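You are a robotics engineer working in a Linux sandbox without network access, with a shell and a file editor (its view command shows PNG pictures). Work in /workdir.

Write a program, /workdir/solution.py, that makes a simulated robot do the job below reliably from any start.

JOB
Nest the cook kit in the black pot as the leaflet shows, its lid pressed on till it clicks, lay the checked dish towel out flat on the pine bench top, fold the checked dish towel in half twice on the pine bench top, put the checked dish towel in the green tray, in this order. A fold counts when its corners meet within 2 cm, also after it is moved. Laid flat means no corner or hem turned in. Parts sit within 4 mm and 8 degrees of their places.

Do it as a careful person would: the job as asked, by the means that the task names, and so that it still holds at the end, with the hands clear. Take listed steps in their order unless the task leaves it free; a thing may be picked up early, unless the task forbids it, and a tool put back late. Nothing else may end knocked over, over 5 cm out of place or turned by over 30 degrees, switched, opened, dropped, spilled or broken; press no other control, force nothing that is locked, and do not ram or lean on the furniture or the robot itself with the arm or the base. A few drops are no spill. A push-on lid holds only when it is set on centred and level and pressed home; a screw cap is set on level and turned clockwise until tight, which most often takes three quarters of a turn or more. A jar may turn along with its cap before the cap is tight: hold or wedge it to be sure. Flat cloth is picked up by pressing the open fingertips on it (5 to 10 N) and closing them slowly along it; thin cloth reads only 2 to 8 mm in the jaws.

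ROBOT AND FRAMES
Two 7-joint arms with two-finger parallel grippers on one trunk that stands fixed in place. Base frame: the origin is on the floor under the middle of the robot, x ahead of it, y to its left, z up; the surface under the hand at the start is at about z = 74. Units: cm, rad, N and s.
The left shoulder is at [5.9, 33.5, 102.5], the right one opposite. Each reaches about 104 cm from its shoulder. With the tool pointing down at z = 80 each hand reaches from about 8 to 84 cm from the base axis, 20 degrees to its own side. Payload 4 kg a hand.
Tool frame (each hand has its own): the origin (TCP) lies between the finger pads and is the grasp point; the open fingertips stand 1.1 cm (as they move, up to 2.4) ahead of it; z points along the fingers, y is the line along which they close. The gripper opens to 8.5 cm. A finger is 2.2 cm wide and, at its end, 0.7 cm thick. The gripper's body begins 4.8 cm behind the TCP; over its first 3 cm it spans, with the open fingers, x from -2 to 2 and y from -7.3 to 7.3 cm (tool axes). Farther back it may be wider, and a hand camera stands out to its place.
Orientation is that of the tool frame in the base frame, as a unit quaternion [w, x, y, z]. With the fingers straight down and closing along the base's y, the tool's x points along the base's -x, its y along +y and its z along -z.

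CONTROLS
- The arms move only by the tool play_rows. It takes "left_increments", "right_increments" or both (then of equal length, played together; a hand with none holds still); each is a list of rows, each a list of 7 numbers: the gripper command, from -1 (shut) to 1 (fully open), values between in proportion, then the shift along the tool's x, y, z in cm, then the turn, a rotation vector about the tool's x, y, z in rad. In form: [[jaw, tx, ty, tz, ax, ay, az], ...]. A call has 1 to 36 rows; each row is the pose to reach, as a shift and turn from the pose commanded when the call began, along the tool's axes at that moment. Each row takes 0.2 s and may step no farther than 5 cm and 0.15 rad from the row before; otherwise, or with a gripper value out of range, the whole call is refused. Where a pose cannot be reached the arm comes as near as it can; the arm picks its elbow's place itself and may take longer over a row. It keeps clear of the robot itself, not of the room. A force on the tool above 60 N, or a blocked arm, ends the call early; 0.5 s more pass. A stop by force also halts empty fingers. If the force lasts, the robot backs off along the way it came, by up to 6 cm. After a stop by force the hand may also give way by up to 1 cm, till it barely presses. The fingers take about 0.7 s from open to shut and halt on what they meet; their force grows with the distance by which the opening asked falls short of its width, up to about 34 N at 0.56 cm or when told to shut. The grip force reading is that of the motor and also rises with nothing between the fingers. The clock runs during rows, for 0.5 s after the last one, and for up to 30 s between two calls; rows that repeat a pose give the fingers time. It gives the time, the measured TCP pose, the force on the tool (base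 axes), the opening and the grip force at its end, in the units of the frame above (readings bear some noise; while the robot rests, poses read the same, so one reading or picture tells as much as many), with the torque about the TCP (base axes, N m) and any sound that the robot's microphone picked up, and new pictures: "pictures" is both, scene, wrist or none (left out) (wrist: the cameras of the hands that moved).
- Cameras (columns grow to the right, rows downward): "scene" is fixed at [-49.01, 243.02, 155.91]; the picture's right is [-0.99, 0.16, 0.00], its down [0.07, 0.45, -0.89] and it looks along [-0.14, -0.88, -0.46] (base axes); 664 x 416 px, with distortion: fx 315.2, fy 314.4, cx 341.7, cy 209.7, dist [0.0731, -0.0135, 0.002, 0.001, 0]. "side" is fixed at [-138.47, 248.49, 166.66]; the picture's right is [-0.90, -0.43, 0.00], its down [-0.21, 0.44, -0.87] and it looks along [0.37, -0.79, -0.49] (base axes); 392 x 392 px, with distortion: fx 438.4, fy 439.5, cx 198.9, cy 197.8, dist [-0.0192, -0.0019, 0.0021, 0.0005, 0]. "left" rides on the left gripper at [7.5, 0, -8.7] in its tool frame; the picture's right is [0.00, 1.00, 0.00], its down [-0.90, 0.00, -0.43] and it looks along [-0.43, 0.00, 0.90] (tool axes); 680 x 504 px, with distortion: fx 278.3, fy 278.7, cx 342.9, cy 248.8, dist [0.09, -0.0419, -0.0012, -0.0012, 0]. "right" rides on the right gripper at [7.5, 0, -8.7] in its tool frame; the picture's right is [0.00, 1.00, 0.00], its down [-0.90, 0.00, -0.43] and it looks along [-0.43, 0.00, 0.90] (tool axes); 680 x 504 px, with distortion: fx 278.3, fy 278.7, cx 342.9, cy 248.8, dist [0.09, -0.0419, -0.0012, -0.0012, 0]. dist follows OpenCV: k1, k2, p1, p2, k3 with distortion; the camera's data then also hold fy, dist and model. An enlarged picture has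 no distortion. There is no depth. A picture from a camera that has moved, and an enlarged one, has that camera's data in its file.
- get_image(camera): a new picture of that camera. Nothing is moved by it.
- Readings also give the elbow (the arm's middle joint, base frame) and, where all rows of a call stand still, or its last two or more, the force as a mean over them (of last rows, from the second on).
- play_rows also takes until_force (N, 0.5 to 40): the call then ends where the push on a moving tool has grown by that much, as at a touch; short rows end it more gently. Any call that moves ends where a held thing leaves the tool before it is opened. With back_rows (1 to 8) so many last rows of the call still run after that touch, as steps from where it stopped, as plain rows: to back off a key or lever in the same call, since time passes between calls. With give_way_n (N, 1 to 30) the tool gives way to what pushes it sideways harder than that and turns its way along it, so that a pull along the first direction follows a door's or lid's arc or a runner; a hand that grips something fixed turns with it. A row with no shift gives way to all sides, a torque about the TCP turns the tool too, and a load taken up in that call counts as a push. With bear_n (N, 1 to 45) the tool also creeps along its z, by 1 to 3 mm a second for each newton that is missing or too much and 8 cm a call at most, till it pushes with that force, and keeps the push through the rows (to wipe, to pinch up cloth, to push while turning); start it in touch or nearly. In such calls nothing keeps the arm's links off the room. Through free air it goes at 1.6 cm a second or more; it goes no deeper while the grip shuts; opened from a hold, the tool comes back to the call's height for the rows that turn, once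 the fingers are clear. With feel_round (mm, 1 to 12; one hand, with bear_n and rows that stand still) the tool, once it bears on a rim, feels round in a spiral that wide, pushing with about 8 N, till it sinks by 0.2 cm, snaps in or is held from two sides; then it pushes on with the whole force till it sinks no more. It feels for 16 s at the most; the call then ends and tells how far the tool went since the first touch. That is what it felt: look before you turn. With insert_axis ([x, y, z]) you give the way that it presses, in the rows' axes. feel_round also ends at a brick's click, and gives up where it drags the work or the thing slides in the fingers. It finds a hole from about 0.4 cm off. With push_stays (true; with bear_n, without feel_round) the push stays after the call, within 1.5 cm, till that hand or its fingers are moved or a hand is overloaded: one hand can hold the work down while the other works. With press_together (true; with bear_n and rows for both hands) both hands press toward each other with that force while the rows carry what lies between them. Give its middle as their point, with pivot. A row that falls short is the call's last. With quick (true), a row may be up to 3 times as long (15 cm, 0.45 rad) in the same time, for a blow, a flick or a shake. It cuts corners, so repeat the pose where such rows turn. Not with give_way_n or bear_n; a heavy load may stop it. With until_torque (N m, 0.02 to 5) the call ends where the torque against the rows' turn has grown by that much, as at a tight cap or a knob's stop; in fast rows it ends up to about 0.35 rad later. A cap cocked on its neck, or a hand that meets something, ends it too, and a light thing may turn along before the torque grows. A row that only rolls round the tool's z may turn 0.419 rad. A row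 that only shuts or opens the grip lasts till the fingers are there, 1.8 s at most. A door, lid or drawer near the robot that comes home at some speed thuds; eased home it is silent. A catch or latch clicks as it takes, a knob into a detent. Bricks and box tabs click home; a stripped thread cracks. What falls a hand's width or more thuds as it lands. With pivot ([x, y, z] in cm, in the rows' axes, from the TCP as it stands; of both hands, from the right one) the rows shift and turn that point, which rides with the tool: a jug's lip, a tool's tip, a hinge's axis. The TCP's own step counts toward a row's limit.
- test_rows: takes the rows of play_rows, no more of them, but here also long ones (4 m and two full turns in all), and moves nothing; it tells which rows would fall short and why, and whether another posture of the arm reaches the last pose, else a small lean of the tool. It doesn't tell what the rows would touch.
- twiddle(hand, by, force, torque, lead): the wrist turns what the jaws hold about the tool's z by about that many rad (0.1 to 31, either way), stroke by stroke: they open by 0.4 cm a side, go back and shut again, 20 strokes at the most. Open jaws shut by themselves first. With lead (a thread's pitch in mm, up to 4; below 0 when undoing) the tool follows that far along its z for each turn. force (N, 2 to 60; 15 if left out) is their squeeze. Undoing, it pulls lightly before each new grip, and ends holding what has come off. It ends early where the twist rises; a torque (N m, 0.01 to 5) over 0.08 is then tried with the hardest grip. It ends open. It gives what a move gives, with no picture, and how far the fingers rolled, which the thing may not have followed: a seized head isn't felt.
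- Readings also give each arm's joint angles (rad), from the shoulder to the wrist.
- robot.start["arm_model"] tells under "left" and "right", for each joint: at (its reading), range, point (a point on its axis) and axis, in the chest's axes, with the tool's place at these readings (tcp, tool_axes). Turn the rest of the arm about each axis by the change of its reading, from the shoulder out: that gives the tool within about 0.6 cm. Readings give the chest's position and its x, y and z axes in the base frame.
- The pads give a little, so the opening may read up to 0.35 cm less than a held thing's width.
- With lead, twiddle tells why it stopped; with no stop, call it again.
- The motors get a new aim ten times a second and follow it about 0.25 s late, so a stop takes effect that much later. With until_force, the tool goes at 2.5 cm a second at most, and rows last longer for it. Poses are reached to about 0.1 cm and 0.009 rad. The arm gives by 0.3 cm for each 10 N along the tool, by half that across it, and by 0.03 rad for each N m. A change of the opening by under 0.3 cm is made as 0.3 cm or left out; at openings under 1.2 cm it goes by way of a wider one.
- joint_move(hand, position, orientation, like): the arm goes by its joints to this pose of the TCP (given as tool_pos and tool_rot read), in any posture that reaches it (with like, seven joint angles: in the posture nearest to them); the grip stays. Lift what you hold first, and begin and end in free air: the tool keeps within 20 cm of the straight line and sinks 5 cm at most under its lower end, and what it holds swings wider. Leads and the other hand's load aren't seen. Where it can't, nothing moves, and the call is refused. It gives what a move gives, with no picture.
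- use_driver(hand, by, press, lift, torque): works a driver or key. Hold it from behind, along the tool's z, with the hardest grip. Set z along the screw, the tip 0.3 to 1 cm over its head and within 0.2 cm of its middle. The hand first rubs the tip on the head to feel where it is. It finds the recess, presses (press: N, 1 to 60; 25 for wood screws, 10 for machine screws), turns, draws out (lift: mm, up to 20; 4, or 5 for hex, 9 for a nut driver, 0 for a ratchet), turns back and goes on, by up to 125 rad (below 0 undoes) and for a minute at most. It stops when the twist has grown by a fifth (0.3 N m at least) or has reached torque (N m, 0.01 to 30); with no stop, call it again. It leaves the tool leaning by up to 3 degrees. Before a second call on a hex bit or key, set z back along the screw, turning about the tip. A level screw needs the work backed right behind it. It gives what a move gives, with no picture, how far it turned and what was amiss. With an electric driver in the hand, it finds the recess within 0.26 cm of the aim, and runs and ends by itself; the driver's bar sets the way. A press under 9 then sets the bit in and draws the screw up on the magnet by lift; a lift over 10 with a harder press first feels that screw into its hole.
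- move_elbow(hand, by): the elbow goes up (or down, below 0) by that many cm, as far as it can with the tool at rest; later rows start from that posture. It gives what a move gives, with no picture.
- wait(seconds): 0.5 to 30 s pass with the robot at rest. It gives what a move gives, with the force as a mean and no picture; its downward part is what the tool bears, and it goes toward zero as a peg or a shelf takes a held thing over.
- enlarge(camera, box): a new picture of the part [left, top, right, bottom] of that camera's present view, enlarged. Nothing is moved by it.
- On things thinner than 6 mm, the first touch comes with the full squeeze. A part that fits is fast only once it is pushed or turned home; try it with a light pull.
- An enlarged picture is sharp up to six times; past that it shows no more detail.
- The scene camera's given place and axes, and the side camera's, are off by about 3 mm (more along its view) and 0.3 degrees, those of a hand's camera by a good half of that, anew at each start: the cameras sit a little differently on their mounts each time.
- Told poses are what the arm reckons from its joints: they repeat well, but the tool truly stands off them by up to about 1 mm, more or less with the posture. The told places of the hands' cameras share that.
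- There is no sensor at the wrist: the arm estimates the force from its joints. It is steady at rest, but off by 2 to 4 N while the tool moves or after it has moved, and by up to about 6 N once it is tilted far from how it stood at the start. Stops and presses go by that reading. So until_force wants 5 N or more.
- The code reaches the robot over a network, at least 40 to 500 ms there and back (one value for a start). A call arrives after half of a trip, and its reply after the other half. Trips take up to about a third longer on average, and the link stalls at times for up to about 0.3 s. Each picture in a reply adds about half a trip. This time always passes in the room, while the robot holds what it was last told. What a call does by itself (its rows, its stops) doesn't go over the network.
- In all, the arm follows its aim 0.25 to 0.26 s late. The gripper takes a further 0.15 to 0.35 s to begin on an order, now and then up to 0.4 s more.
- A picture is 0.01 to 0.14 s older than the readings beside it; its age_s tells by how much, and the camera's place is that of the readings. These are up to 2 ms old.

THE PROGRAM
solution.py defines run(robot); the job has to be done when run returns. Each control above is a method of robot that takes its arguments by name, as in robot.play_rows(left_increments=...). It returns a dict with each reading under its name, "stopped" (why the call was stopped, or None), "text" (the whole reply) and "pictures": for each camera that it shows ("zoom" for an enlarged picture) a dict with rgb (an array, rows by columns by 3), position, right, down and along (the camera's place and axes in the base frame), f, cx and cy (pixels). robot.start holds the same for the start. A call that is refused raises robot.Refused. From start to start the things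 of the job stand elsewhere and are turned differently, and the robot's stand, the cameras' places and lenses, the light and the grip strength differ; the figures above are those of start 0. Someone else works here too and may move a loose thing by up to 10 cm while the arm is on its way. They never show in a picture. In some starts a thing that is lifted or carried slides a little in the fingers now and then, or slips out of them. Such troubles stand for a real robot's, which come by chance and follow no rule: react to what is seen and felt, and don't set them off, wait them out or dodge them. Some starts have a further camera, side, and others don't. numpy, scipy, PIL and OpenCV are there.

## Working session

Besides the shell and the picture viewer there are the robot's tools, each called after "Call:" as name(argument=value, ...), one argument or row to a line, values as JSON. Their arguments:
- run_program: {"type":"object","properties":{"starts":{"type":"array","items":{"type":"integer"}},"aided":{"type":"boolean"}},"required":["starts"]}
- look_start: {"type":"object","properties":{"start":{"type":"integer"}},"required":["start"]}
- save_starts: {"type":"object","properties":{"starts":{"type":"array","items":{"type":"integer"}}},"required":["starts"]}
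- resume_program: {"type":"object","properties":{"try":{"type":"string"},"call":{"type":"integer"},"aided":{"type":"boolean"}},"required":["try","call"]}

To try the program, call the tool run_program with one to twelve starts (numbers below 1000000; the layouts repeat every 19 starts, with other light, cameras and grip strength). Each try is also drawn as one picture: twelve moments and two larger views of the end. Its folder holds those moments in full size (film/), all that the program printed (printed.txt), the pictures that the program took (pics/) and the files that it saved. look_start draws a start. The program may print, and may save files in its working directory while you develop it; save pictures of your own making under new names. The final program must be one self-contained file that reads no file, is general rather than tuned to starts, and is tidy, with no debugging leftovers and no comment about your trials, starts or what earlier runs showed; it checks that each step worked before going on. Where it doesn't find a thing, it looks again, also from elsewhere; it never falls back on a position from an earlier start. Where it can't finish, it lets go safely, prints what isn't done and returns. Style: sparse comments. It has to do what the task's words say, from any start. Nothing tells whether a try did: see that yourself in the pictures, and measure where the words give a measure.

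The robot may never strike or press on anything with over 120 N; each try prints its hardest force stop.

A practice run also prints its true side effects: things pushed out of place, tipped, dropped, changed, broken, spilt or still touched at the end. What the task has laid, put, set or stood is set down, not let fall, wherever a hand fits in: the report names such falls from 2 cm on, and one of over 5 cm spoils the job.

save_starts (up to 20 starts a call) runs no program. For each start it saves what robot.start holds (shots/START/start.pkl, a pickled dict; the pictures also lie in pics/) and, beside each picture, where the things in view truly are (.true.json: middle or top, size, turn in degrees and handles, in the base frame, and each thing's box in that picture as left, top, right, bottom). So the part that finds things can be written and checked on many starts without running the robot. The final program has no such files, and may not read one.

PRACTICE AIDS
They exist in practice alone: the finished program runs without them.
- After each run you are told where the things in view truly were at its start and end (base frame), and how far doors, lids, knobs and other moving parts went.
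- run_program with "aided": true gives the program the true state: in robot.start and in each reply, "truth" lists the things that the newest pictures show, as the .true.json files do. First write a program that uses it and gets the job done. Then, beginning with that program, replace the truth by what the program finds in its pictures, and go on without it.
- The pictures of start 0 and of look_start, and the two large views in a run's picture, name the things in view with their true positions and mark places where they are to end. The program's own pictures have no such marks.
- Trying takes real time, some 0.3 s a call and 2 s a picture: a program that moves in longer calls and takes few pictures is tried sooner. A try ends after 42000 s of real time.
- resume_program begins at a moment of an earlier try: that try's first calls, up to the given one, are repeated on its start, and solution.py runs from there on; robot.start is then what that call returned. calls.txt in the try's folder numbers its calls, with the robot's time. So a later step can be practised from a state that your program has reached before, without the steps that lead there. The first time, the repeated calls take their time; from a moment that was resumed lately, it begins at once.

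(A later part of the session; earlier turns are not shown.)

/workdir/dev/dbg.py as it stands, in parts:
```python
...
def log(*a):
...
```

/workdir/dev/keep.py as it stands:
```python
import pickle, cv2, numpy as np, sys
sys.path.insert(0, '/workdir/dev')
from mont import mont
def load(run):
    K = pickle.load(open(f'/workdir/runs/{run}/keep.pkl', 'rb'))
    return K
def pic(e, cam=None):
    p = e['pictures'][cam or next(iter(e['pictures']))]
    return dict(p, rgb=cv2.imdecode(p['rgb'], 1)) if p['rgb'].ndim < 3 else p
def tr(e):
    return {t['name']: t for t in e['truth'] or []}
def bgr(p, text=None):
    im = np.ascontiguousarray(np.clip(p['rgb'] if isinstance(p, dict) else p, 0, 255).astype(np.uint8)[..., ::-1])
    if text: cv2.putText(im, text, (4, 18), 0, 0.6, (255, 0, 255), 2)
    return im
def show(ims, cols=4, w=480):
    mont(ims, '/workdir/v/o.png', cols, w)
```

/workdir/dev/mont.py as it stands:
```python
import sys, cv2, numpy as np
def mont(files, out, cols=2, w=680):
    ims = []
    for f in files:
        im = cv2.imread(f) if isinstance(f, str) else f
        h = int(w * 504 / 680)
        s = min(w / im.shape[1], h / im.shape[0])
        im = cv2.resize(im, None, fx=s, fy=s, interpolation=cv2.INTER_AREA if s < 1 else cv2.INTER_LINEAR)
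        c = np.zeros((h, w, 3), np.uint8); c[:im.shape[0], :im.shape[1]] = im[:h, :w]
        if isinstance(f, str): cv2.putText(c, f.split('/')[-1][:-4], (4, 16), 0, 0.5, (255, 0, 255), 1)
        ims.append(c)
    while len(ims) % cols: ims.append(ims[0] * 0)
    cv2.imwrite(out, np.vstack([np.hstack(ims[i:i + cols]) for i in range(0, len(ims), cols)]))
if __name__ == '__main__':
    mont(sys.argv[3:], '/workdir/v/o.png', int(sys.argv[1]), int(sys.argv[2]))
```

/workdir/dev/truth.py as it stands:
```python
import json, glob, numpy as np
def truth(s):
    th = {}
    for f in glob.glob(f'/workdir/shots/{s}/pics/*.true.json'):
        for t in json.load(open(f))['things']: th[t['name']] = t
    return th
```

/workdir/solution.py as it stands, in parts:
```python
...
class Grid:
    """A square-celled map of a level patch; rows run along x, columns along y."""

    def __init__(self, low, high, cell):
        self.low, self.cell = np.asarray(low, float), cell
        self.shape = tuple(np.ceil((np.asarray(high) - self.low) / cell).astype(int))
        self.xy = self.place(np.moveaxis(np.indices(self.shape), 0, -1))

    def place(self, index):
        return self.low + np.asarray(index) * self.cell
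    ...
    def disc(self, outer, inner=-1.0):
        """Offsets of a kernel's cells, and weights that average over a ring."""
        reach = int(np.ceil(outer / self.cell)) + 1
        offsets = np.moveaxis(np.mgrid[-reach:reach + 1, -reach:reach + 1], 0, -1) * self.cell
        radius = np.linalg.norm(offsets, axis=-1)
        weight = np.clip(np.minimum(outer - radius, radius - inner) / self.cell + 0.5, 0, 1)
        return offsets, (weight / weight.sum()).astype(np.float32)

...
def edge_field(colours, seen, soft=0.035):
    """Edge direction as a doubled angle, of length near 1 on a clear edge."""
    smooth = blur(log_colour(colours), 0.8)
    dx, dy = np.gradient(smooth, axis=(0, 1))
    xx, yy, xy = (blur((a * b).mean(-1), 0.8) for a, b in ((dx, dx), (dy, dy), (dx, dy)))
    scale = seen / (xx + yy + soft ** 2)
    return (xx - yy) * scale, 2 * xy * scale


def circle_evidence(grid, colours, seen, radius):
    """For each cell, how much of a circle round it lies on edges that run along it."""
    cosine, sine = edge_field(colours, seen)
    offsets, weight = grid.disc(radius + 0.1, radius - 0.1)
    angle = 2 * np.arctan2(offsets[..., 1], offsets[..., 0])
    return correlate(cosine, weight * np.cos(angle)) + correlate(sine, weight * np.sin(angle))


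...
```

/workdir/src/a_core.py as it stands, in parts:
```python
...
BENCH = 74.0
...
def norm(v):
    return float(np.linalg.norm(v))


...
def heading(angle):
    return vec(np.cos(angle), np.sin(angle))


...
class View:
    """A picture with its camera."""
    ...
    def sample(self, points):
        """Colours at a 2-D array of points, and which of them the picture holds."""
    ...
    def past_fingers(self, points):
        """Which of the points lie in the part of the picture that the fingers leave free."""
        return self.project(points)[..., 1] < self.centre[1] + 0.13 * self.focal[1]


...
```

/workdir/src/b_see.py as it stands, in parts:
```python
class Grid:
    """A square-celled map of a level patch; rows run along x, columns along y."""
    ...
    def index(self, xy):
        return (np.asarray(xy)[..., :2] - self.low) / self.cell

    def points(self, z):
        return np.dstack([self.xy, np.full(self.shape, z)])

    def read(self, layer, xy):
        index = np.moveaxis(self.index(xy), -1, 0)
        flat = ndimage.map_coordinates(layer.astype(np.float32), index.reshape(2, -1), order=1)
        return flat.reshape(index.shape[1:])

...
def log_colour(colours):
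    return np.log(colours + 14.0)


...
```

Call:
run_program(
  starts=[13,14,8],
  aided=true,
)

```text
start 13: the program ran to its end; ended at 31 s after 15 calls; force stops 0; side effects: camp tray was pushed out of place; picture: runs/022_start13/film.png
truly, at the start (base frame, cm): windscreen ring middle [52.5, 28.5, 77.7], turned -90.0 degrees; brass dish middle [26.6, 30.5, 75.9], turned -48.0 degrees; purple can stove middle [39.3, 26.8, 77.2], turned -108.0 degrees; orange flame cover middle [41.3, 12.5, 76.7], turned -90.0 degrees; white fuel measure middle [44.2, 20.4, 75.7], turned -86.0 degrees; billy lid middle [30.8, 12.9, 76.3], turned 93.0 degrees; checked dish towel middle [51.6, -13.9, 76.4], its own corners [[53.5, -25.6, 74.1], [47.8, -17.7, 74.1], [56.8, -3.5, 74.1], [55.4, -19.3, 78.4]], 18% lying open; pine bench top top [61.5, -15.5, 74.0], turned 90.0 degrees; camp tray top [40.3, -46.8, 74.4], turned -95.0 degrees; cook kit board middle [42.5, 21.0, 75.0], turned -90.0 degrees; black billy pot middle [52.3, 13.8, 78.8], turned -90.0 degrees
truly, at the end (base frame, cm): windscreen ring middle [52.5, 28.5, 77.7], turned -90.0 degrees; brass dish middle [26.6, 30.5, 75.9], turned -48.0 degrees; purple can stove middle [39.3, 26.8, 77.2], turned -108.0 degrees; orange flame cover middle [41.3, 12.5, 76.7], turned -90.0 degrees; white fuel measure middle [44.2, 20.4, 75.7], turned -86.0 degrees; billy lid middle [30.8, 12.9, 76.3], turned 93.0 degrees; checked dish towel middle [51.6, -13.9, 76.4], its own corners [[53.5, -25.6, 74.1], [47.8, -17.7, 74.1], [56.8, -3.5, 74.1], [55.4, -19.3, 78.4]], 18% lying open; pine bench top top [61.5, -15.5, 74.0], turned 90.0 degrees; camp tray top [40.4, -54.8, 74.4], turned -95.0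 degrees; black billy pot middle [52.3, 13.8, 78.8], turned -90.0 degrees; cook kit board middle [42.5, 21.0, 75.0], turned -90.0 degrees; green tray middle [40.4, -54.8, 75.5], turned -95.0 degrees

start 14: the program ran to its end; ended at 31 s after 15 calls; force stops 0; side effects: camp tray was pushed out of place; picture: runs/022_start14/film.png
truly, at the start (base frame, cm): windscreen ring middle [51.5, 25.9, 77.7], turned 93.0 degrees; brass dish middle [31.5, 29.0, 75.9], turned -90.0 degrees; purple can stove middle [41.5, 29.5, 77.2], turned -90.0 degrees; orange flame cover middle [41.3, 12.5, 76.7], turned -90.0 degrees; white fuel measure middle [39.1, 21.4, 75.7], turned 110.0 degrees; billy lid middle [28.4, 13.9, 76.3], turned 154.0 degrees; checked dish towel middle [53.2, -15.9, 76.5], its own corners [[55.1, -28.4, 74.1], [49.2, -21.3, 74.1], [59.3, -5.7, 74.1], [60.3, -20.3, 76.5]], 15% lying open; pine bench top top [61.5, -15.5, 74.0], turned 90.0 degrees; camp tray top [42.7, -43.9, 74.4], turned -104.0 degrees; black billy pot middle [52.3, 13.8, 78.8], turned -90.0 degrees; cook kit board middle [42.5, 21.0, 75.0], turned -90.0 degrees; cook kit leaflet middle [85.5, -15.3, 87.3], turned -90.0 degrees
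truly, at the end (base frame, cm): windscreen ring middle [51.5, 25.9, 77.7], turned 93.0 degrees; brass dish middle [31.5, 29.0, 75.9], turned -90.0 degrees; purple can stove middle [41.5, 29.5, 77.2], turned -90.0 degrees; orange flame cover middle [41.3, 12.5, 76.7], turned -90.0 degrees; white fuel measure middle [39.1, 21.4, 75.7], turned 110.0 degrees; billy lid middle [28.4, 13.9, 76.3], turned 154.0 degrees; checked dish towel middle [53.2, -15.9, 76.5], its own corners [[55.1, -28.4, 74.1], [49.2, -21.3, 74.1], [59.3, -5.7, 74.1], [60.3, -20.3, 76.5]], 15% lying open; pine bench top top [61.5, -15.5, 74.0], turned 90.0 degrees; camp tray top [42.7, -51.9, 74.4], turned -104.0 degrees; black billy pot middle [52.3, 13.8, 78.8], turned -90.0 degrees; cook kit board middle [42.5, 21.0, 75.0], turned -90.0 degrees; green tray middle [42.7, -51.9, 75.5], turned -104.0 degrees; green camp t-shirt middle [71.1, -51.0, 77.5], its own corners (two of the hem, then the upper outer ends) [[79.2, -51.5, 74.2], [71.6, -53.3, 74.1], [69.5, -41.2, 74.1], [77.2, -58.3, 74.3]], the middle of its top edge [61.9, -45.7, 74.2], 17% lying open

start 8: the program ran to its end; ended at 34 s after 15 calls; force stops 0; side effects: camp tray was pushed out of place; picture: runs/022_start8/film.png
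truly, at the start (base frame, cm): windscreen ring middle [52.5, 38.5, 77.7], turned -90.0 degrees; brass dish middle [29.6, 42.7, 75.9], turned -130.0 degrees; purple can stove middle [41.0, 42.3, 77.2], turned 83.0 degrees; orange flame cover middle [41.3, 22.5, 76.7], turned -90.0 degrees; white fuel measure middle [43.9, 29.9, 75.7], turned 157.0 degrees; billy lid middle [31.3, 25.0, 76.3], turned -90.0 degrees; checked dish towel middle [47.9, -3.9, 76.2], its own corners [[52.5, -16.9, 74.1], [45.5, -7.9, 74.1], [49.6, 10.6, 74.1], [56.9, -3.3, 74.3]], 19% lying open; pine bench top top [61.5, -5.5, 74.0], turned 90.0 degrees; camp tray top [41.8, -34.6, 74.4], turned -89.0 degrees; cook kit board middle [42.5, 31.0, 75.0], turned -90.0 degrees; black billy pot middle [52.3, 23.8, 78.8], turned -90.0 degrees; green tray middle [41.8, -34.6, 75.5], turned -89.0 degrees
truly, at the end (base frame, cm): windscreen ring middle [52.5, 38.5, 77.7], turned -90.0 degrees; brass dish middle [29.6, 42.7, 75.9], turned -130.0 degrees; purple can stove middle [41.0, 42.3, 77.2], turned 83.0 degrees; orange flame cover middle [41.3, 22.5, 76.7], turned -90.0 degrees; white fuel measure middle [43.9, 29.9, 75.7], turned 157.0 degrees; billy lid middle [31.3, 25.0, 76.3], turned -90.0 degrees; checked dish towel middle [47.9, -3.9, 76.2], its own corners [[52.5, -16.9, 74.1], [45.5, -7.9, 74.1], [49.6, 10.6, 74.1], [56.9, -3.3, 74.3]], 19% lying open; pine bench top top [61.5, -5.5, 74.0], turned 90.0 degrees; camp tray top [42.2, -42.6, 74.4], turned -89.0 degrees; black billy pot middle [52.3, 23.8, 78.8], turned -90.0 degrees; cook kit board middle [42.5, 31.0, 75.0], turned -90.0 degrees; green tray middle [42.2, -42.6, 75.5], turned -89.0 degrees; green camp t-shirt middle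 [71.1, -41.0, 77.5], its own corners (two of the hem, then the upper outer ends) [[79.2, -41.5, 74.2], [71.6, -43.3, 74.1], [69.5, -31.2, 74.1], [77.2, -48.3, 74.3]], the middle of its top edge [61.9, -35.7, 74.2], 17% lying open
```

```bash
cd /workdir; for s in 13 14 8; do cut -c1-260 runs/022_start$s/log.txt; done; python3 -c "
import sys; sys.path.insert(0,'dev')
from keep import *
ims=[]
for s in (13,14,8):
    K=load('022_start%d'%s)
    for e in K[1:]:
        if e['tag'] in ('overview','bench','overview2','rim'): ims.append(bgr(pic(e),e['tag']))
show(ims,4,480)
"
```

```text
[0 0s p0] start [2.31, -0.84, 1.4, 1.68, 0.82, 1.62, 2.2] [0.27, 0.36, -0.39, 1.36, 0.14, 1.45, 2.49]
[1 8s p0] left [0.23, 0.3, 0.03, 1.09, -0.01, 1.75, -0.2] [18.39, 30.7, 142.6] [48.51, 24.02, 117.3] 3.14 None
[2 15s p0] right [-0.06, 0.28, 0.03, 1.12, -0.01, 1.74, 0.09] [17.59, -34.2, 142.9] [48.49, -36.0, 117.28] -3.14 None
[11 23s p5] grip 0.29 17.00 [3.2, -0.2, -0.5]
[12 27s p5] slide None [0.02, -8.0, -0.06] [1.3, 1.3, 0.1]
[15 31s p6] {'name': 'camp tray', 'top': [40.3, -46.8, 74.4], 'size': [28.4, 28.4], 'yaw': -95.0} {'name': 'camp tray', 'top': [40.4, -54.8, 74.4], 'size': [28.4, 28.4], 'yaw': -95.0}
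[0 0s p0] start [0.47, 0.63, 1.06, 1.39, -0.54, 1.44, -2.57] [0.2, 0.62, -0.51, 1.19, 0.29, 1.4, 2.47]
[1 8s p0] left [0.22, 0.3, 0.02, 1.09, -0.01, 1.75, -0.2] [18.41, 30.79, 142.6] [48.53, 23.97, 117.26] 3.14 None
[2 15s p0] right [-0.05, 0.28, 0.04, 1.12, -0.01, 1.75, 0.08] [17.61, -34.08, 142.92] [48.45, -36.01, 117.34] -3.14 None
[11 23s p5] grip 0.29 25.30 [-0.4, -1.7, -0.2]
[12 27s p5] slide None [-0.04, -7.97, -0.02] [0.4, 0.4, 1.0]
[15 31s p6] {'name': 'camp tray', 'top': [42.7, -43.9, 74.4], 'size': [28.4, 28.4], 'yaw': -104.0} {'name': 'camp tray', 'top': [42.7, -51.9, 74.4], 'size': [28.4, 28.4], 'yaw': -104.0}
[0 0s p0] start [0.67, 0.23, 1.05, 1.53, -0.2, 1.49, -2.75] [0.65, 0.29, -0.12, 1.48, 0.03, 1.38, 2.37]
[1 8s p0] left [0.22, 0.3, 0.03, 1.09, -0.01, 1.75, -0.2] [18.28, 30.7, 142.59] [48.51, 23.99, 117.31] 3.15 None
[2 16s p0] right [-0.05, 0.28, 0.04, 1.12, -0.01, 1.74, 0.08] [17.6, -34.19, 142.89] [48.5, -35.99, 117.36] -3.14 None
[11 26s p5] grip 0.31 19.40 [0.1, -0.8, 0.7]
[12 30s p5] slide None [0.12, -8.02, 0.06] [-1.1, 0.8, 2.4]
[15 34s p6] {'name': 'camp tray', 'top': [41.8, -34.6, 74.4], 'size': [28.4, 28.4], 'yaw': -89.0} {'name': 'camp tray', 'top': [42.2, -42.6, 74.4], 'size': [28.4, 28.4], 'yaw': -89.0}
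```

View /workdir/v/o.png

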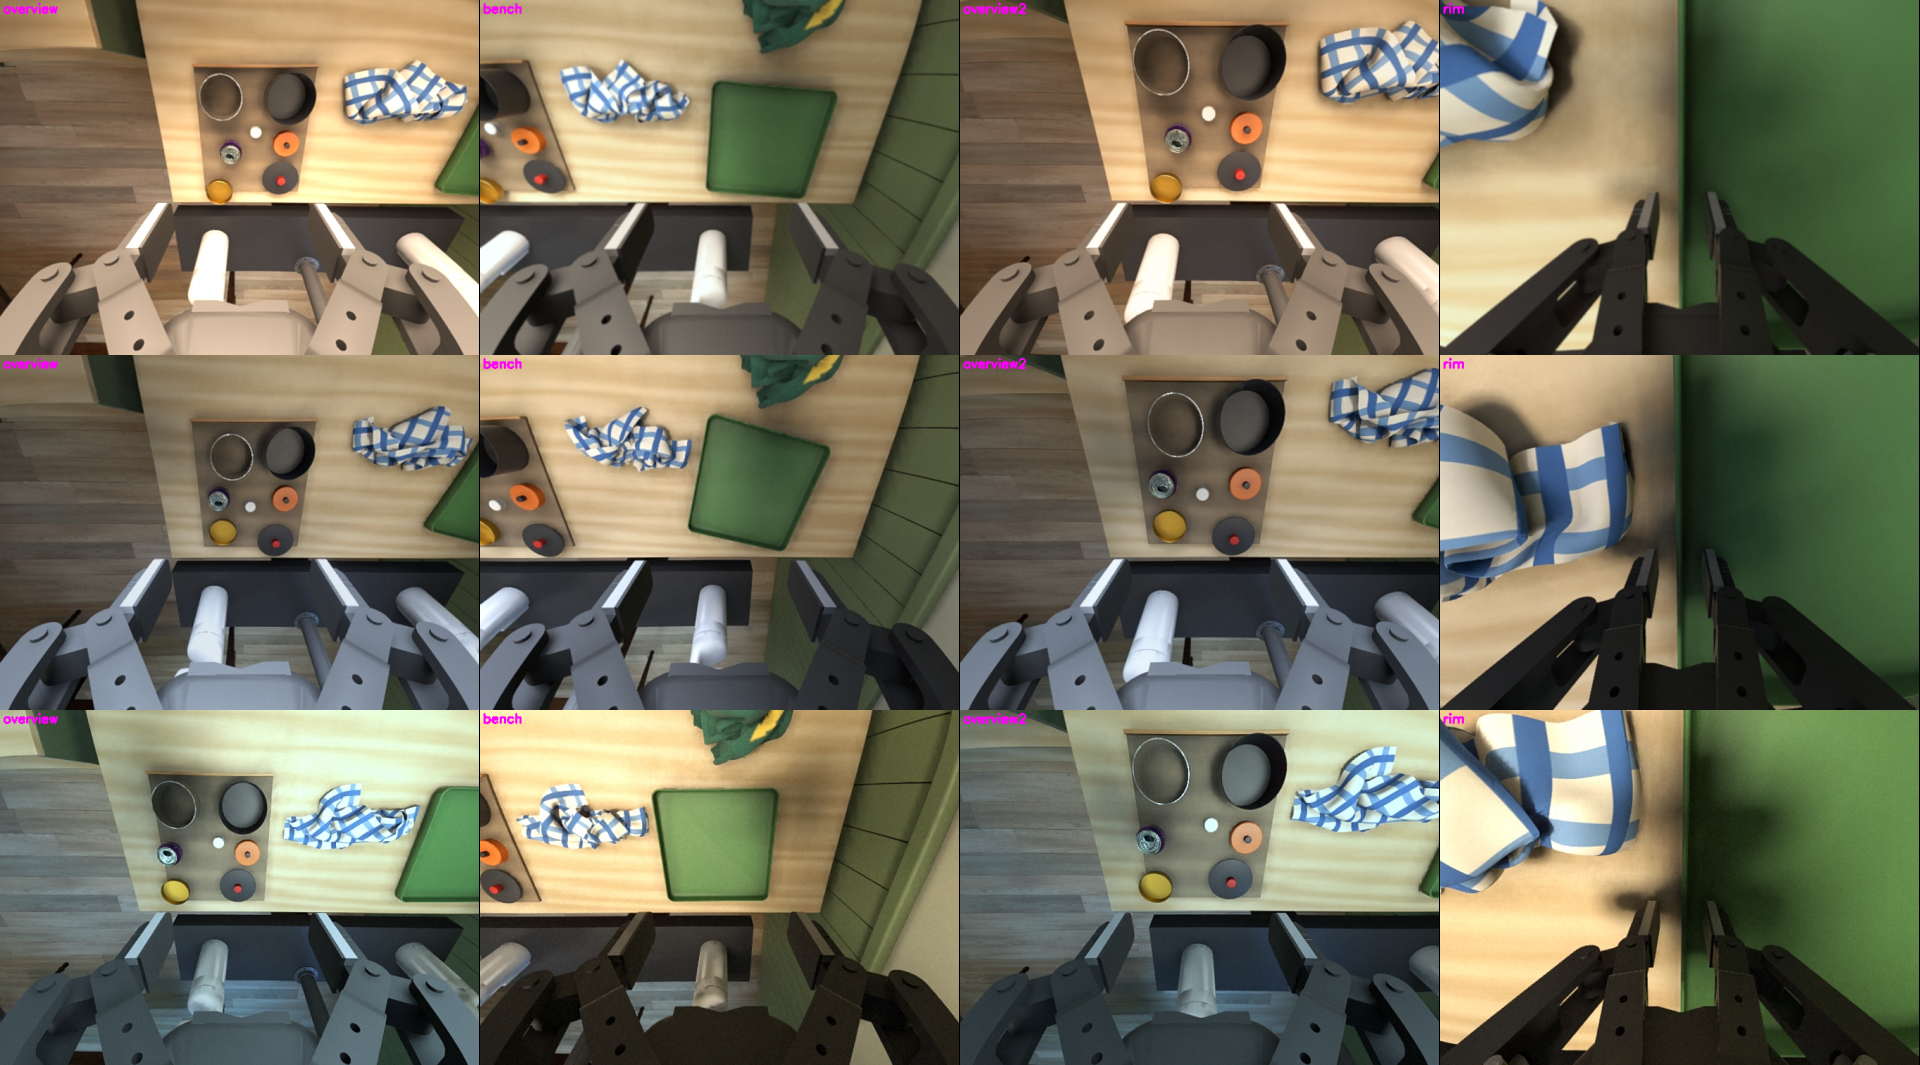

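Call:
save_starts(
  starts=[19,20,21,22,23,24,25,26,27,28,29,30,31,32,33,34,35,36,37,38],
)

```text
shots/19: start.pkl, pics/000_scene.true.json, pics/000_right.true.json, pics/000_left.true.json, pics/000_side.true.json
shots/20: start.pkl, pics/000_scene.true.json, pics/000_right.true.json, pics/000_left.true.json, pics/000_side.true.json
shots/21: start.pkl, pics/000_scene.true.json, pics/000_right.true.json, pics/000_left.true.json, pics/000_side.true.json
shots/22: start.pkl, pics/000_scene.true.json, pics/000_right.true.json, pics/000_left.true.json, pics/000_side.true.json
shots/23: start.pkl, pics/000_scene.true.json, pics/000_right.true.json, pics/000_left.true.json, pics/000_side.true.json
shots/24: start.pkl, pics/000_scene.true.json, pics/000_right.true.json, pics/000_left.true.json, pics/000_side.true.json
shots/25: start.pkl, pics/000_scene.true.json, pics/000_right.true.json, pics/000_left.true.json, pics/000_side.true.json
shots/26: start.pkl, pics/000_scene.true.json, pics/000_right.true.json, pics/000_left.true.json, pics/000_side.true.json
shots/27: start.pkl, pics/000_scene.true.json, pics/000_right.true.json, pics/000_left.true.json, pics/000_side.true.json
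shots/28: start.pkl, pics/000_scene.true.json, pics/000_right.true.json, pics/000_left.true.json, pics/000_side.true.json
shots/29: start.pkl, pics/000_scene.true.json, pics/000_right.true.json, pics/000_left.true.json, pics/000_side.true.json
shots/30: start.pkl, pics/000_scene.true.json, pics/000_right.true.json, pics/000_left.true.json, pics/000_side.true.json
shots/31: start.pkl, pics/000_scene.true.json, pics/000_right.true.json, pics/000_left.true.json, pics/000_side.true.json
shots/32: start.pkl, pics/000_scene.true.json, pics/000_right.true.json, pics/000_left.true.json, pics/000_side.true.json
shots/33: start.pkl, pics/000_scene.true.json, pics/000_right.true.json, pics/000_left.true.json, pics/000_side.true.json
shots/34: start.pkl, pics/000_scene.true.json, pics/000_right.true.json, pics/000_left.true.json, pics/000_side.true.json
shots/35: start.pkl, pics/000_scene.true.json, pics/000_right.true.json, pics/000_left.true.json, pics/000_side.true.json
shots/36: start.pkl, pics/000_scene.true.json, pics/000_right.true.json, pics/000_left.true.json, pics/000_side.true.json
shots/37: start.pkl, pics/000_scene.true.json, pics/000_right.true.json, pics/000_left.true.json, pics/000_side.true.json
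shots/38: start.pkl, pics/000_scene.true.json, pics/000_right.true.json, pics/000_left.true.json, pics/000_side.true.json
```

```bash
cd /workdir; cat > dev/kitdata.py <<'E'
import sys, glob, os, pickle; sys.path.insert(0, '/workdir/dev')
from keep import *
from truth import truth
def overviews():
    for d in sorted(glob.glob('/workdir/runs/02[1-9]_*') + glob.glob('/workdir/runs/0[3-9]*')):
        if not os.path.exists(d + '/keep.pkl'): continue
        for e in load(os.path.basename(d)):
            if e['tag'].startswith('overview') and 'left' in e['pictures'] and e['truth']:
                yield os.path.basename(d) + e['tag'][8:], pic(e, 'left'), tr(e)
def shots():
    for d in sorted(glob.glob('/workdir/shots/*'), key=lambda d: int(os.path.basename(d))):
        s = int(os.path.basename(d))
        yield 'shot%d' % s, pickle.load(open(d + '/start.pkl', 'rb'))['pictures']['left'], truth(s)
E
cat > /tmp/c.py <<'E'
import sys; sys.path.insert(0,'/workdir/dev')
exec(open('/workdir/src/a_core.py').read()+open('/workdir/src/b_see.py').read())
from kitdata import *
def bench_colour(view):
    g=Grid((25,-80),(75,50),1.0); c,seen=view.sample(g.points(BENCH)); c=log_colour(c[seen&view.past_fingers(g.points(BENCH))])
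    L=c.mean(1); return np.median(c[L>np.percentile(L,55)],0)
F={'black billy pot':[(7.8,4.2,0)],'windscreen ring':[(5.6,3.8,0),(5.6,4.65,4.5),(5.6,5.1,4.9)],'brass dish':[(2.0,3.3,0)],'purple can stove':[(4.5,2.0,0),(3.9,2.85,2.55)],'orange flame cover':[(2.0,2.9,1.5),(3.6,.5,0)],'white fuel measure':[(1.6,1.1,0),(1.6,2.6,2.0)],'billy lid':[(0.9,4.6,2.5),(2.8,0.8,0)]}
S={}
for n,p,T in list(overviews())+list(shots()):
    v=View(p); ref=bench_colour(v)
    for k,fs in F.items():
        if k not in T: continue
        for f in fs:
            r=np.sqrt(np.linspace(f[2]**2,f[1]**2,6))[:,None,None]; pts=np.array(T[k]['centre'][:2])+r*heading(np.linspace(0,6.28,40)).T
            P=np.dstack([pts,np.full(pts.shape[:2],74.9+f[0])]); c,seen=v.sample(P)
            if not (seen&v.past_fingers(P)).all(): continue
            d=(log_colour(c)-ref).reshape(-1,3).mean(0); S.setdefault((k,f),[]).append([d.mean(),d[0]-d[1],d[2]-d[1]])
for k,x in S.items():
    x=np.array(x); print(k,len(x),*[np.round(np.percentile(x[:,i],[0,50,100]),2) for i in range(3)])
n,p,T=list(overviews())[-1]; g=Grid((18,-5),(66,55),0.08); c,_=View(p).sample(g.points(74.9)); im=bgr(c)
b=np.array(T['cook kit board']['centre'][:2]); i0,i1=g.index(b-[16.5,14]).astype(int),g.index(b+[16.5,14]).astype(int)
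cv2.rectangle(im,tuple(i0[::-1].tolist()),tuple(i1[::-1].tolist()),(255,0,255),1); cv2.imwrite('/workdir/v/o.png',im)
E
sleep 5; python3 /tmp/c.py
```

```text
('black billy pot', (7.8, 4.2, 0)) 46 [-1.85 -1.5  -0.86] [-0.12 -0.1   0.09] [0.12 0.2  0.28]
('windscreen ring', (5.6, 3.8, 0)) 49 [-1.37 -0.82 -0.68] [-0.01  0.01  0.08] [-0.06  0.03  0.06]
('windscreen ring', (5.6, 4.65, 4.5)) 48 [-0.74 -0.41 -0.1 ] [-0.09 -0.05  0.05] [-0.03  0.11  0.18]
('windscreen ring', (5.6, 5.1, 4.9)) 47 [-0.98 -0.6  -0.37] [-0.02  0.01  0.07] [-0.06  0.02  0.09]
('brass dish', (2.0, 3.3, 0)) 27 [-0.78 -0.37  0.1 ] [-0.11  0.11  0.17] [-0.69 -0.62 -0.08]
('purple can stove', (4.5, 2.0, 0)) 56 [-1.1  -0.35  0.06] [-0.23 -0.18 -0.02] [0.1  0.17 0.23]
('purple can stove', (3.9, 2.85, 2.55)) 56 [-1.24 -0.84 -0.64] [-0.01  0.08  0.2 ] [0.18 0.26 0.4 ]
('orange flame cover', (2.0, 2.9, 1.5)) 56 [-0.4  -0.21 -0.02] [0.19 0.33 0.43] [-0.42 -0.18 -0.01]
('orange flame cover', (3.6, 0.5, 0)) 57 [-0.83 -0.6  -0.42] [-0.08  0.01  0.21] [0.04 0.13 0.2 ]
('white fuel measure', (1.6, 1.1, 0)) 56 [-0.24  0.25  0.41] [-0.22 -0.12  0.  ] [0.09 0.19 0.27]
('white fuel measure', (1.6, 2.6, 2.0)) 56 [-1.01 -0.44 -0.31] [-0.02  0.01  0.17] [-0.05  0.04  0.09]
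('billy lid', (0.9, 4.6, 2.5)) 30 [-0.86 -0.65 -0.45] [-0.13 -0.09  0.07] [0.13 0.21 0.26]
('billy lid', (2.8, 0.8, 0)) 43 [-0.65 -0.49 -0.32] [0.6  0.75 0.91] [0.06 0.14 0.19]
```

View /workdir/v/o.png

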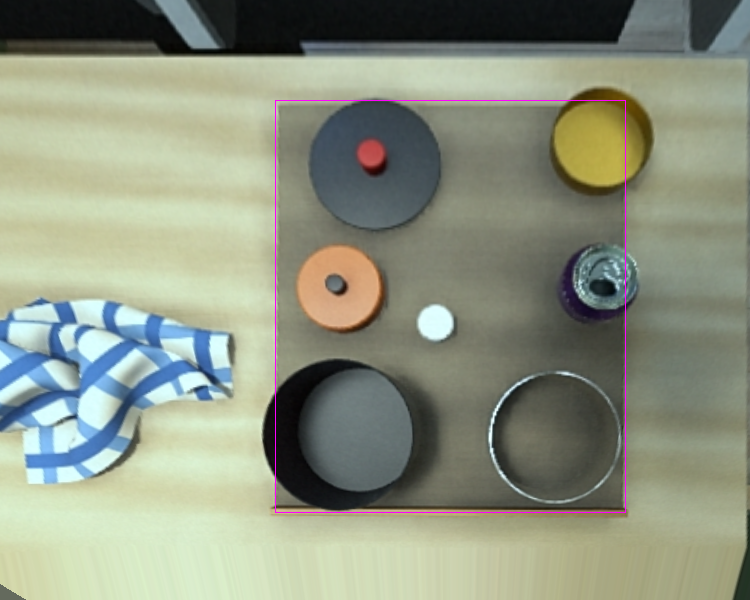

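```bash
cd /workdir; cat > src/b_see.py <<'E'


class Grid:
    """A square-celled map of a level patch; rows run along x, columns along y."""

    def __init__(self, low, high, cell):
        self.low, self.cell = np.asarray(low, float), cell
        self.shape = tuple(np.ceil((np.asarray(high) - self.low) / cell).astype(int))
        self.xy = self.place(np.moveaxis(np.indices(self.shape), 0, -1))

    def place(self, index):
        return self.low + np.asarray(index) * self.cell

    def index(self, xy):
        return (np.asarray(xy)[..., :2] - self.low) / self.cell

    def points(self, z):
        return np.dstack([self.xy, np.full(self.shape, z)])

    def read(self, layer, xy):
        index = np.moveaxis(self.index(xy), -1, 0)
        flat = ndimage.map_coordinates(layer.astype(np.float32), index.reshape(2, -1), order=1)
        return flat.reshape(index.shape[1:])

    def peak(self, layer):
        return self.place(np.unravel_index(layer.argmax(), self.shape)), float(layer.max())

    def distance(self, xy):
        return np.linalg.norm(self.xy - xy, axis=-1)

    def disc(self, outer, inner=-1.0):
        """Offsets of a kernel's cells, and weights that average over a ring."""
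        reach = int(np.ceil(outer / self.cell)) + 1
        offsets = np.moveaxis(np.mgrid[-reach:reach + 1, -reach:reach + 1], 0, -1) * self.cell
        radius = np.linalg.norm(offsets, axis=-1)
        weight = np.clip(np.minimum(outer - radius, radius - inner) / self.cell + 0.5, 0, 1)
        return offsets, (weight / weight.sum()).astype(np.float32)

    def ring_mean(self, layer, outer, inner=-1.0):
        return correlate(layer, self.disc(outer, inner)[1])


def correlate(layer, kernel):
    return cv2.filter2D(layer.astype(np.float32), -1, kernel.astype(np.float32), borderType=cv2.BORDER_CONSTANT)


def blur(layer, sigma):
    return cv2.GaussianBlur(layer.astype(np.float32), (0, 0), sigma)


def ramp(value, low, high):
    return np.clip((value - low) / (high - low), 0, 1)


def log_colour(colours):
    return np.log(colours + 14.0)


LIGHT, RED, BLUE = range(3)


def tints(colours, reference):
    """Lightness, redness and blueness against a reference colour."""
    change = log_colour(colours) - reference
    return np.stack([change.mean(-1), change[..., 0] - change[..., 1], change[..., 2] - change[..., 1]], -1)


def pine_colour(view):
    """The colour of the bench top in this picture: the brighter, warmer part of what lies level with it."""
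    points = Grid((25, -80), (80, 55), 1.0).points(BENCH)
    colours, seen = view.sample(points)
    colours = log_colour(colours[seen & view.past_fingers(points)])
    warmth = colours[:, 0] - colours[:, 2]
    colours = colours[warmth >= np.percentile(warmth, 30)]
    lightness = colours.mean(1)
    return np.median(colours[lightness >= np.median(lightness)], axis=0)


def edge_field(colours, seen, soft=0.035):
    """Edge direction as a doubled angle, of length near 1 on a clear edge."""
    smooth = blur(log_colour(colours), 0.8)
    dx, dy = np.gradient(smooth, axis=(0, 1))
    xx, yy, xy = (blur((a * b).mean(-1), 0.8) for a, b in ((dx, dx), (dy, dy), (dx, dy)))
    scale = seen / (xx + yy + soft ** 2)
    return (xx - yy) * scale, 2 * xy * scale


def circle_evidence(grid, colours, seen, radius):
    """For each cell, how much of a circle round it lies on edges that run along it."""
    cosine, sine = edge_field(colours, seen)
    offsets, weight = grid.disc(radius + 0.1, radius - 0.1)
    angle = 2 * np.arctan2(offsets[..., 1], offsets[..., 0])
    return correlate(cosine, weight * np.cos(angle)) + correlate(sine, weight * np.sin(angle))


Circle = namedtuple('Circle', 'centre radius support')


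def fit_circle(view, centre, z, radius, reach=0.5, spread=0.0, bright=False):
    """The level circle that best fits the edges (or bright lines) near a guess; support is 0 to 1."""
    spokes = heading(np.linspace(0, 2 * np.pi, 120, endpoint=False)).T
    cell = 0.02
    for span in (reach, 0.12):
        margin = 1.5 * span + spread + 0.4
        radii = np.arange(radius - margin, radius + margin, cell)
        ring = centre + spokes[:, None] * radii[None, :, None]
        colours, seen = view.sample(np.dstack([ring, np.full(ring.shape[:2], z)]))
        smooth = ndimage.gaussian_filter(log_colour(colours), (0.7, 0.05 / cell, 0), mode=('wrap', 'nearest', 'nearest'))
        if bright:
            light = smooth.mean(-1)
            strength = np.maximum(light - ndimage.grey_opening(light, (1, int(0.4 / cell))), 0) * 6 * seen
        else:
            strength = np.sqrt((np.gradient(smooth, cell, axis=1) ** 2).mean(-1)) * seen
        strength /= strength + 1.2
        steps = np.linspace(-span, span, 25)
        shifts = np.stack(np.meshgrid(steps, steps), -1).reshape(-1, 2)
        best = Circle(centre, radius, -1.0)
        for size in radius + np.arange(-spread, spread + 1e-6, 0.01):
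            where = (size + shifts @ spokes.T - radii[0]) / cell
            rays = np.broadcast_to(np.arange(len(spokes)), where.shape)
            scores = ndimage.map_coordinates(strength, [rays, where], order=1).mean(1)
            if scores.max() > best.support:
                best = Circle(centre + shifts[scores.argmax()], size, float(scores.max()))
        centre = best.centre
    return best
E
cat > src/c_kit.py <<'E'


# ---------------------------------------------------------------- the cook kit

BOARD = BENCH + 0.9

# A mark is a ring (height, outer and inner radius) whose tint must pass from `low` to `high`.
Mark = namedtuple('Mark', 'z outer inner tint low high')
# A grip: depth of the fingertips under the top, then the openings to enter, to hold and as held.
Grip = namedtuple('Grip', 'depth entry hold width')
Part = namedtuple('Part', 'name height radius rim_z rim_radius bright seat grip marks')

POT = Part('pot', 7.8, 5.0, 7.8, 5.0, False, 0.0, None,
           [Mark(7.8, 4.9, 4.2, LIGHT, -0.6, -1.0), Mark(7.8, 4.9, 4.2, BLUE, -0.02, 0.08)])
RING = Part('windscreen ring', 5.6, 4.65, 5.6, 4.57, True, 0.3, Grip(1.65, 5.4, 6.9, 6.4),
            [Mark(5.6, 4.7, 4.45, LIGHT, -1.15, -0.8), Mark(5.6, 3.8, -1, BLUE, 0.16, 0.08),
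             Mark(5.6, 3.8, -1, BLUE, -0.25, -0.12), Mark(5.6, 3.8, -1, RED, 0.2, 0.1)])
DISH = Part('brass dish', 2.0, 3.85, 2.0, 3.8, False, 0.3, Grip(0.45, 4.6, 6.1, 5.7),
            [Mark(2.0, 3.3, -1, BLUE, 0.0, -0.3), Mark(2.0, 3.3, -1, RED, 0.3, 0.2)])
STOVE = Part('can stove', 4.5, 2.9, 4.5, 2.35, False, 0.5, Grip(0.55, 5.8, 4.4, 4.75),
             [Mark(4.5, 2.0, -1, RED, 0.1, 0.0), Mark(4.5, 2.0, -1, BLUE, 0.0, 0.08),
              Mark(3.9, 2.85, 2.55, LIGHT, -0.35, -0.6), Mark(3.9, 2.85, 2.55, BLUE, 0.06, 0.16),
              Mark(3.9, 2.85, 2.55, RED, -0.12, -0.03)])
COVER = Part('flame cover', 3.6, 3.25, 2.0, 3.2, False, 3.0, Grip(1.3, 3.0, 0.0, 1.37),
             [Mark(2.0, 2.9, 1.5, RED, 0.1, 0.2), Mark(3.6, 0.5, -1, BLUE, -0.15, 0.0)])
MEASURE = Part('fuel measure', 1.6, 1.4, 1.6, 1.4, False, 5.2, Grip(1.0, 4.2, 2.4, 2.77),
               [Mark(1.6, 1.1, -1, LIGHT, -0.5, -0.1), Mark(1.6, 1.1, -1, RED, 0.12, 0.02),
                Mark(1.6, 1.1, -1, BLUE, -0.02, 0.08), Mark(1.6, 2.6, 2.0, BLUE, 0.2, 0.1)])
LID = Part('lid', 2.8, 5.2, 0.9, 5.2, False, 7.1, Grip(1.5, 4.0, 0.0, 2.15),
           [Mark(2.8, 0.8, -1, RED, 0.3, 0.55), Mark(0.9, 4.6, 2.5, BLUE, 0.0, 0.1)])
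NESTING = (RING, DISH, STOVE, COVER, MEASURE, LID)


def likeness(view, pine, grid, part, foot):
    """For each cell, how well the picture shows this part standing there at height `foot`."""
    points = grid.points(foot + part.rim_z)
    colours, seen = view.sample(points)
    score = np.maximum(circle_evidence(grid, colours, seen, part.rim_radius), 0)
    for mark in part.marks:
        layer = tints(view.sample(grid.points(foot + mark.z))[0], pine)[..., mark.tint]
        score *= ramp(grid.ring_mean(layer, mark.outer, mark.inner), mark.low, mark.high)
    return score


def find_parts(view, parts, known=()):
    """Where the picture shows these parts, by name; `known` holds (place, radius) of other things."""
    grid = Grid((20, -14), (82, 58), 0.14)
    pine = pine_colour(view)
    scores = {part.name: likeness(view, pine, grid, part, BOARD) for part in parts}
    taken, found, left = list(known), {}, list(parts)
    while left:
        for part in left:
            for place, radius in taken:
                scores[part.name][grid.distance(place) < radius + part.radius - 1.0] = 0
        part = max(left, key=lambda p: scores[p.name].max())
        place, score = grid.peak(scores[part.name])
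        if score < 0.3:
            break
        found[part.name] = place
        taken = [(place, part.radius)]
        left.remove(part)
    return found
E
cat > /tmp/c.py <<'E'
import sys,time; sys.path.insert(0,'/workdir/dev')
exec(''.join(open('/workdir/src/'+f).read() for f in ('a_core.py','b_see.py','c_kit.py')))
from kitdata import *
N=dict(zip([p.name for p in (POT,)+NESTING],['black billy pot','windscreen ring','brass dish','purple can stove','orange flame cover','white fuel measure','billy lid']))
R={}
for n,p,T in list(overviews())+list(shots()):
    v=View(p); grid = Grid((20, -14), (82, 58), 0.14); pine=pine_colour(v)
    t0=time.time(); F=find_parts(v,(POT,)+NESTING); dt=time.time()-t0
    for part in (POT,)+NESTING:
        if N[part.name] not in T: continue
        c=np.array(T[N[part.name]]['centre'][:2]); P=np.c_[c+part.radius*heading(np.linspace(0,6.28,20)).T,np.full(20,BOARD+part.rim_z)][None]
        vis=(v.sample(P)[1]&v.past_fingers(P)).all()
        s=likeness(v,pine,grid,part,BOARD); d=grid.distance(c)
        if vis: R.setdefault(part.name,[]).append((s[d<0.8].max(),s[d>2].max()))
        if part.name in F and norm(F[part.name]-c)>0.9 or part.name not in F and vis: print(n,part.name,vis,F.get(part.name),c,round(s[d<0.8].max(),2),round(s[d>2].max(),2))
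print(dt)
for k,x in R.items(): x=np.array(x); print(k,len(x),np.round(np.percentile(x[:,0],[0,10,50]),2),np.round(np.percentile(x[:,1],[50,90,100]),2))
E
python3 /tmp/c.py
```

```text
shot10 flame cover True None [51.8  9.2] 0.07 0.0
shot18 flame cover True [41.   18.48] [41.3 17.5] 0.43 0.25
shot29 brass dish True None [42.5 22.7] 0.25 0.1
1.4149394035339355
pot 43 [0.81 0.82 0.88] [0.5  0.56 0.72]
windscreen ring 48 [0.75 0.79 0.88] [0.36 0.49 0.56]
brass dish 27 [0.25 0.86 0.92] [0.26 0.48 0.63]
can stove 56 [0.72 0.78 0.87] [0.25 0.38 0.47]
flame cover 56 [0.07 0.76 0.88] [0.08 0.16 0.25]
fuel measure 56 [0.71 0.92 0.94] [0.26 0.36 0.43]
lid 28 [0.42 0.72 0.78] [0.   0.07 0.14]
```

```bash
cd /workdir; python3 dev/mont.py 3 600 shots/10/pics/000_left.png shots/18/pics/000_left.png shots/29/pics/000_left.png
```

```text
(no output)
```

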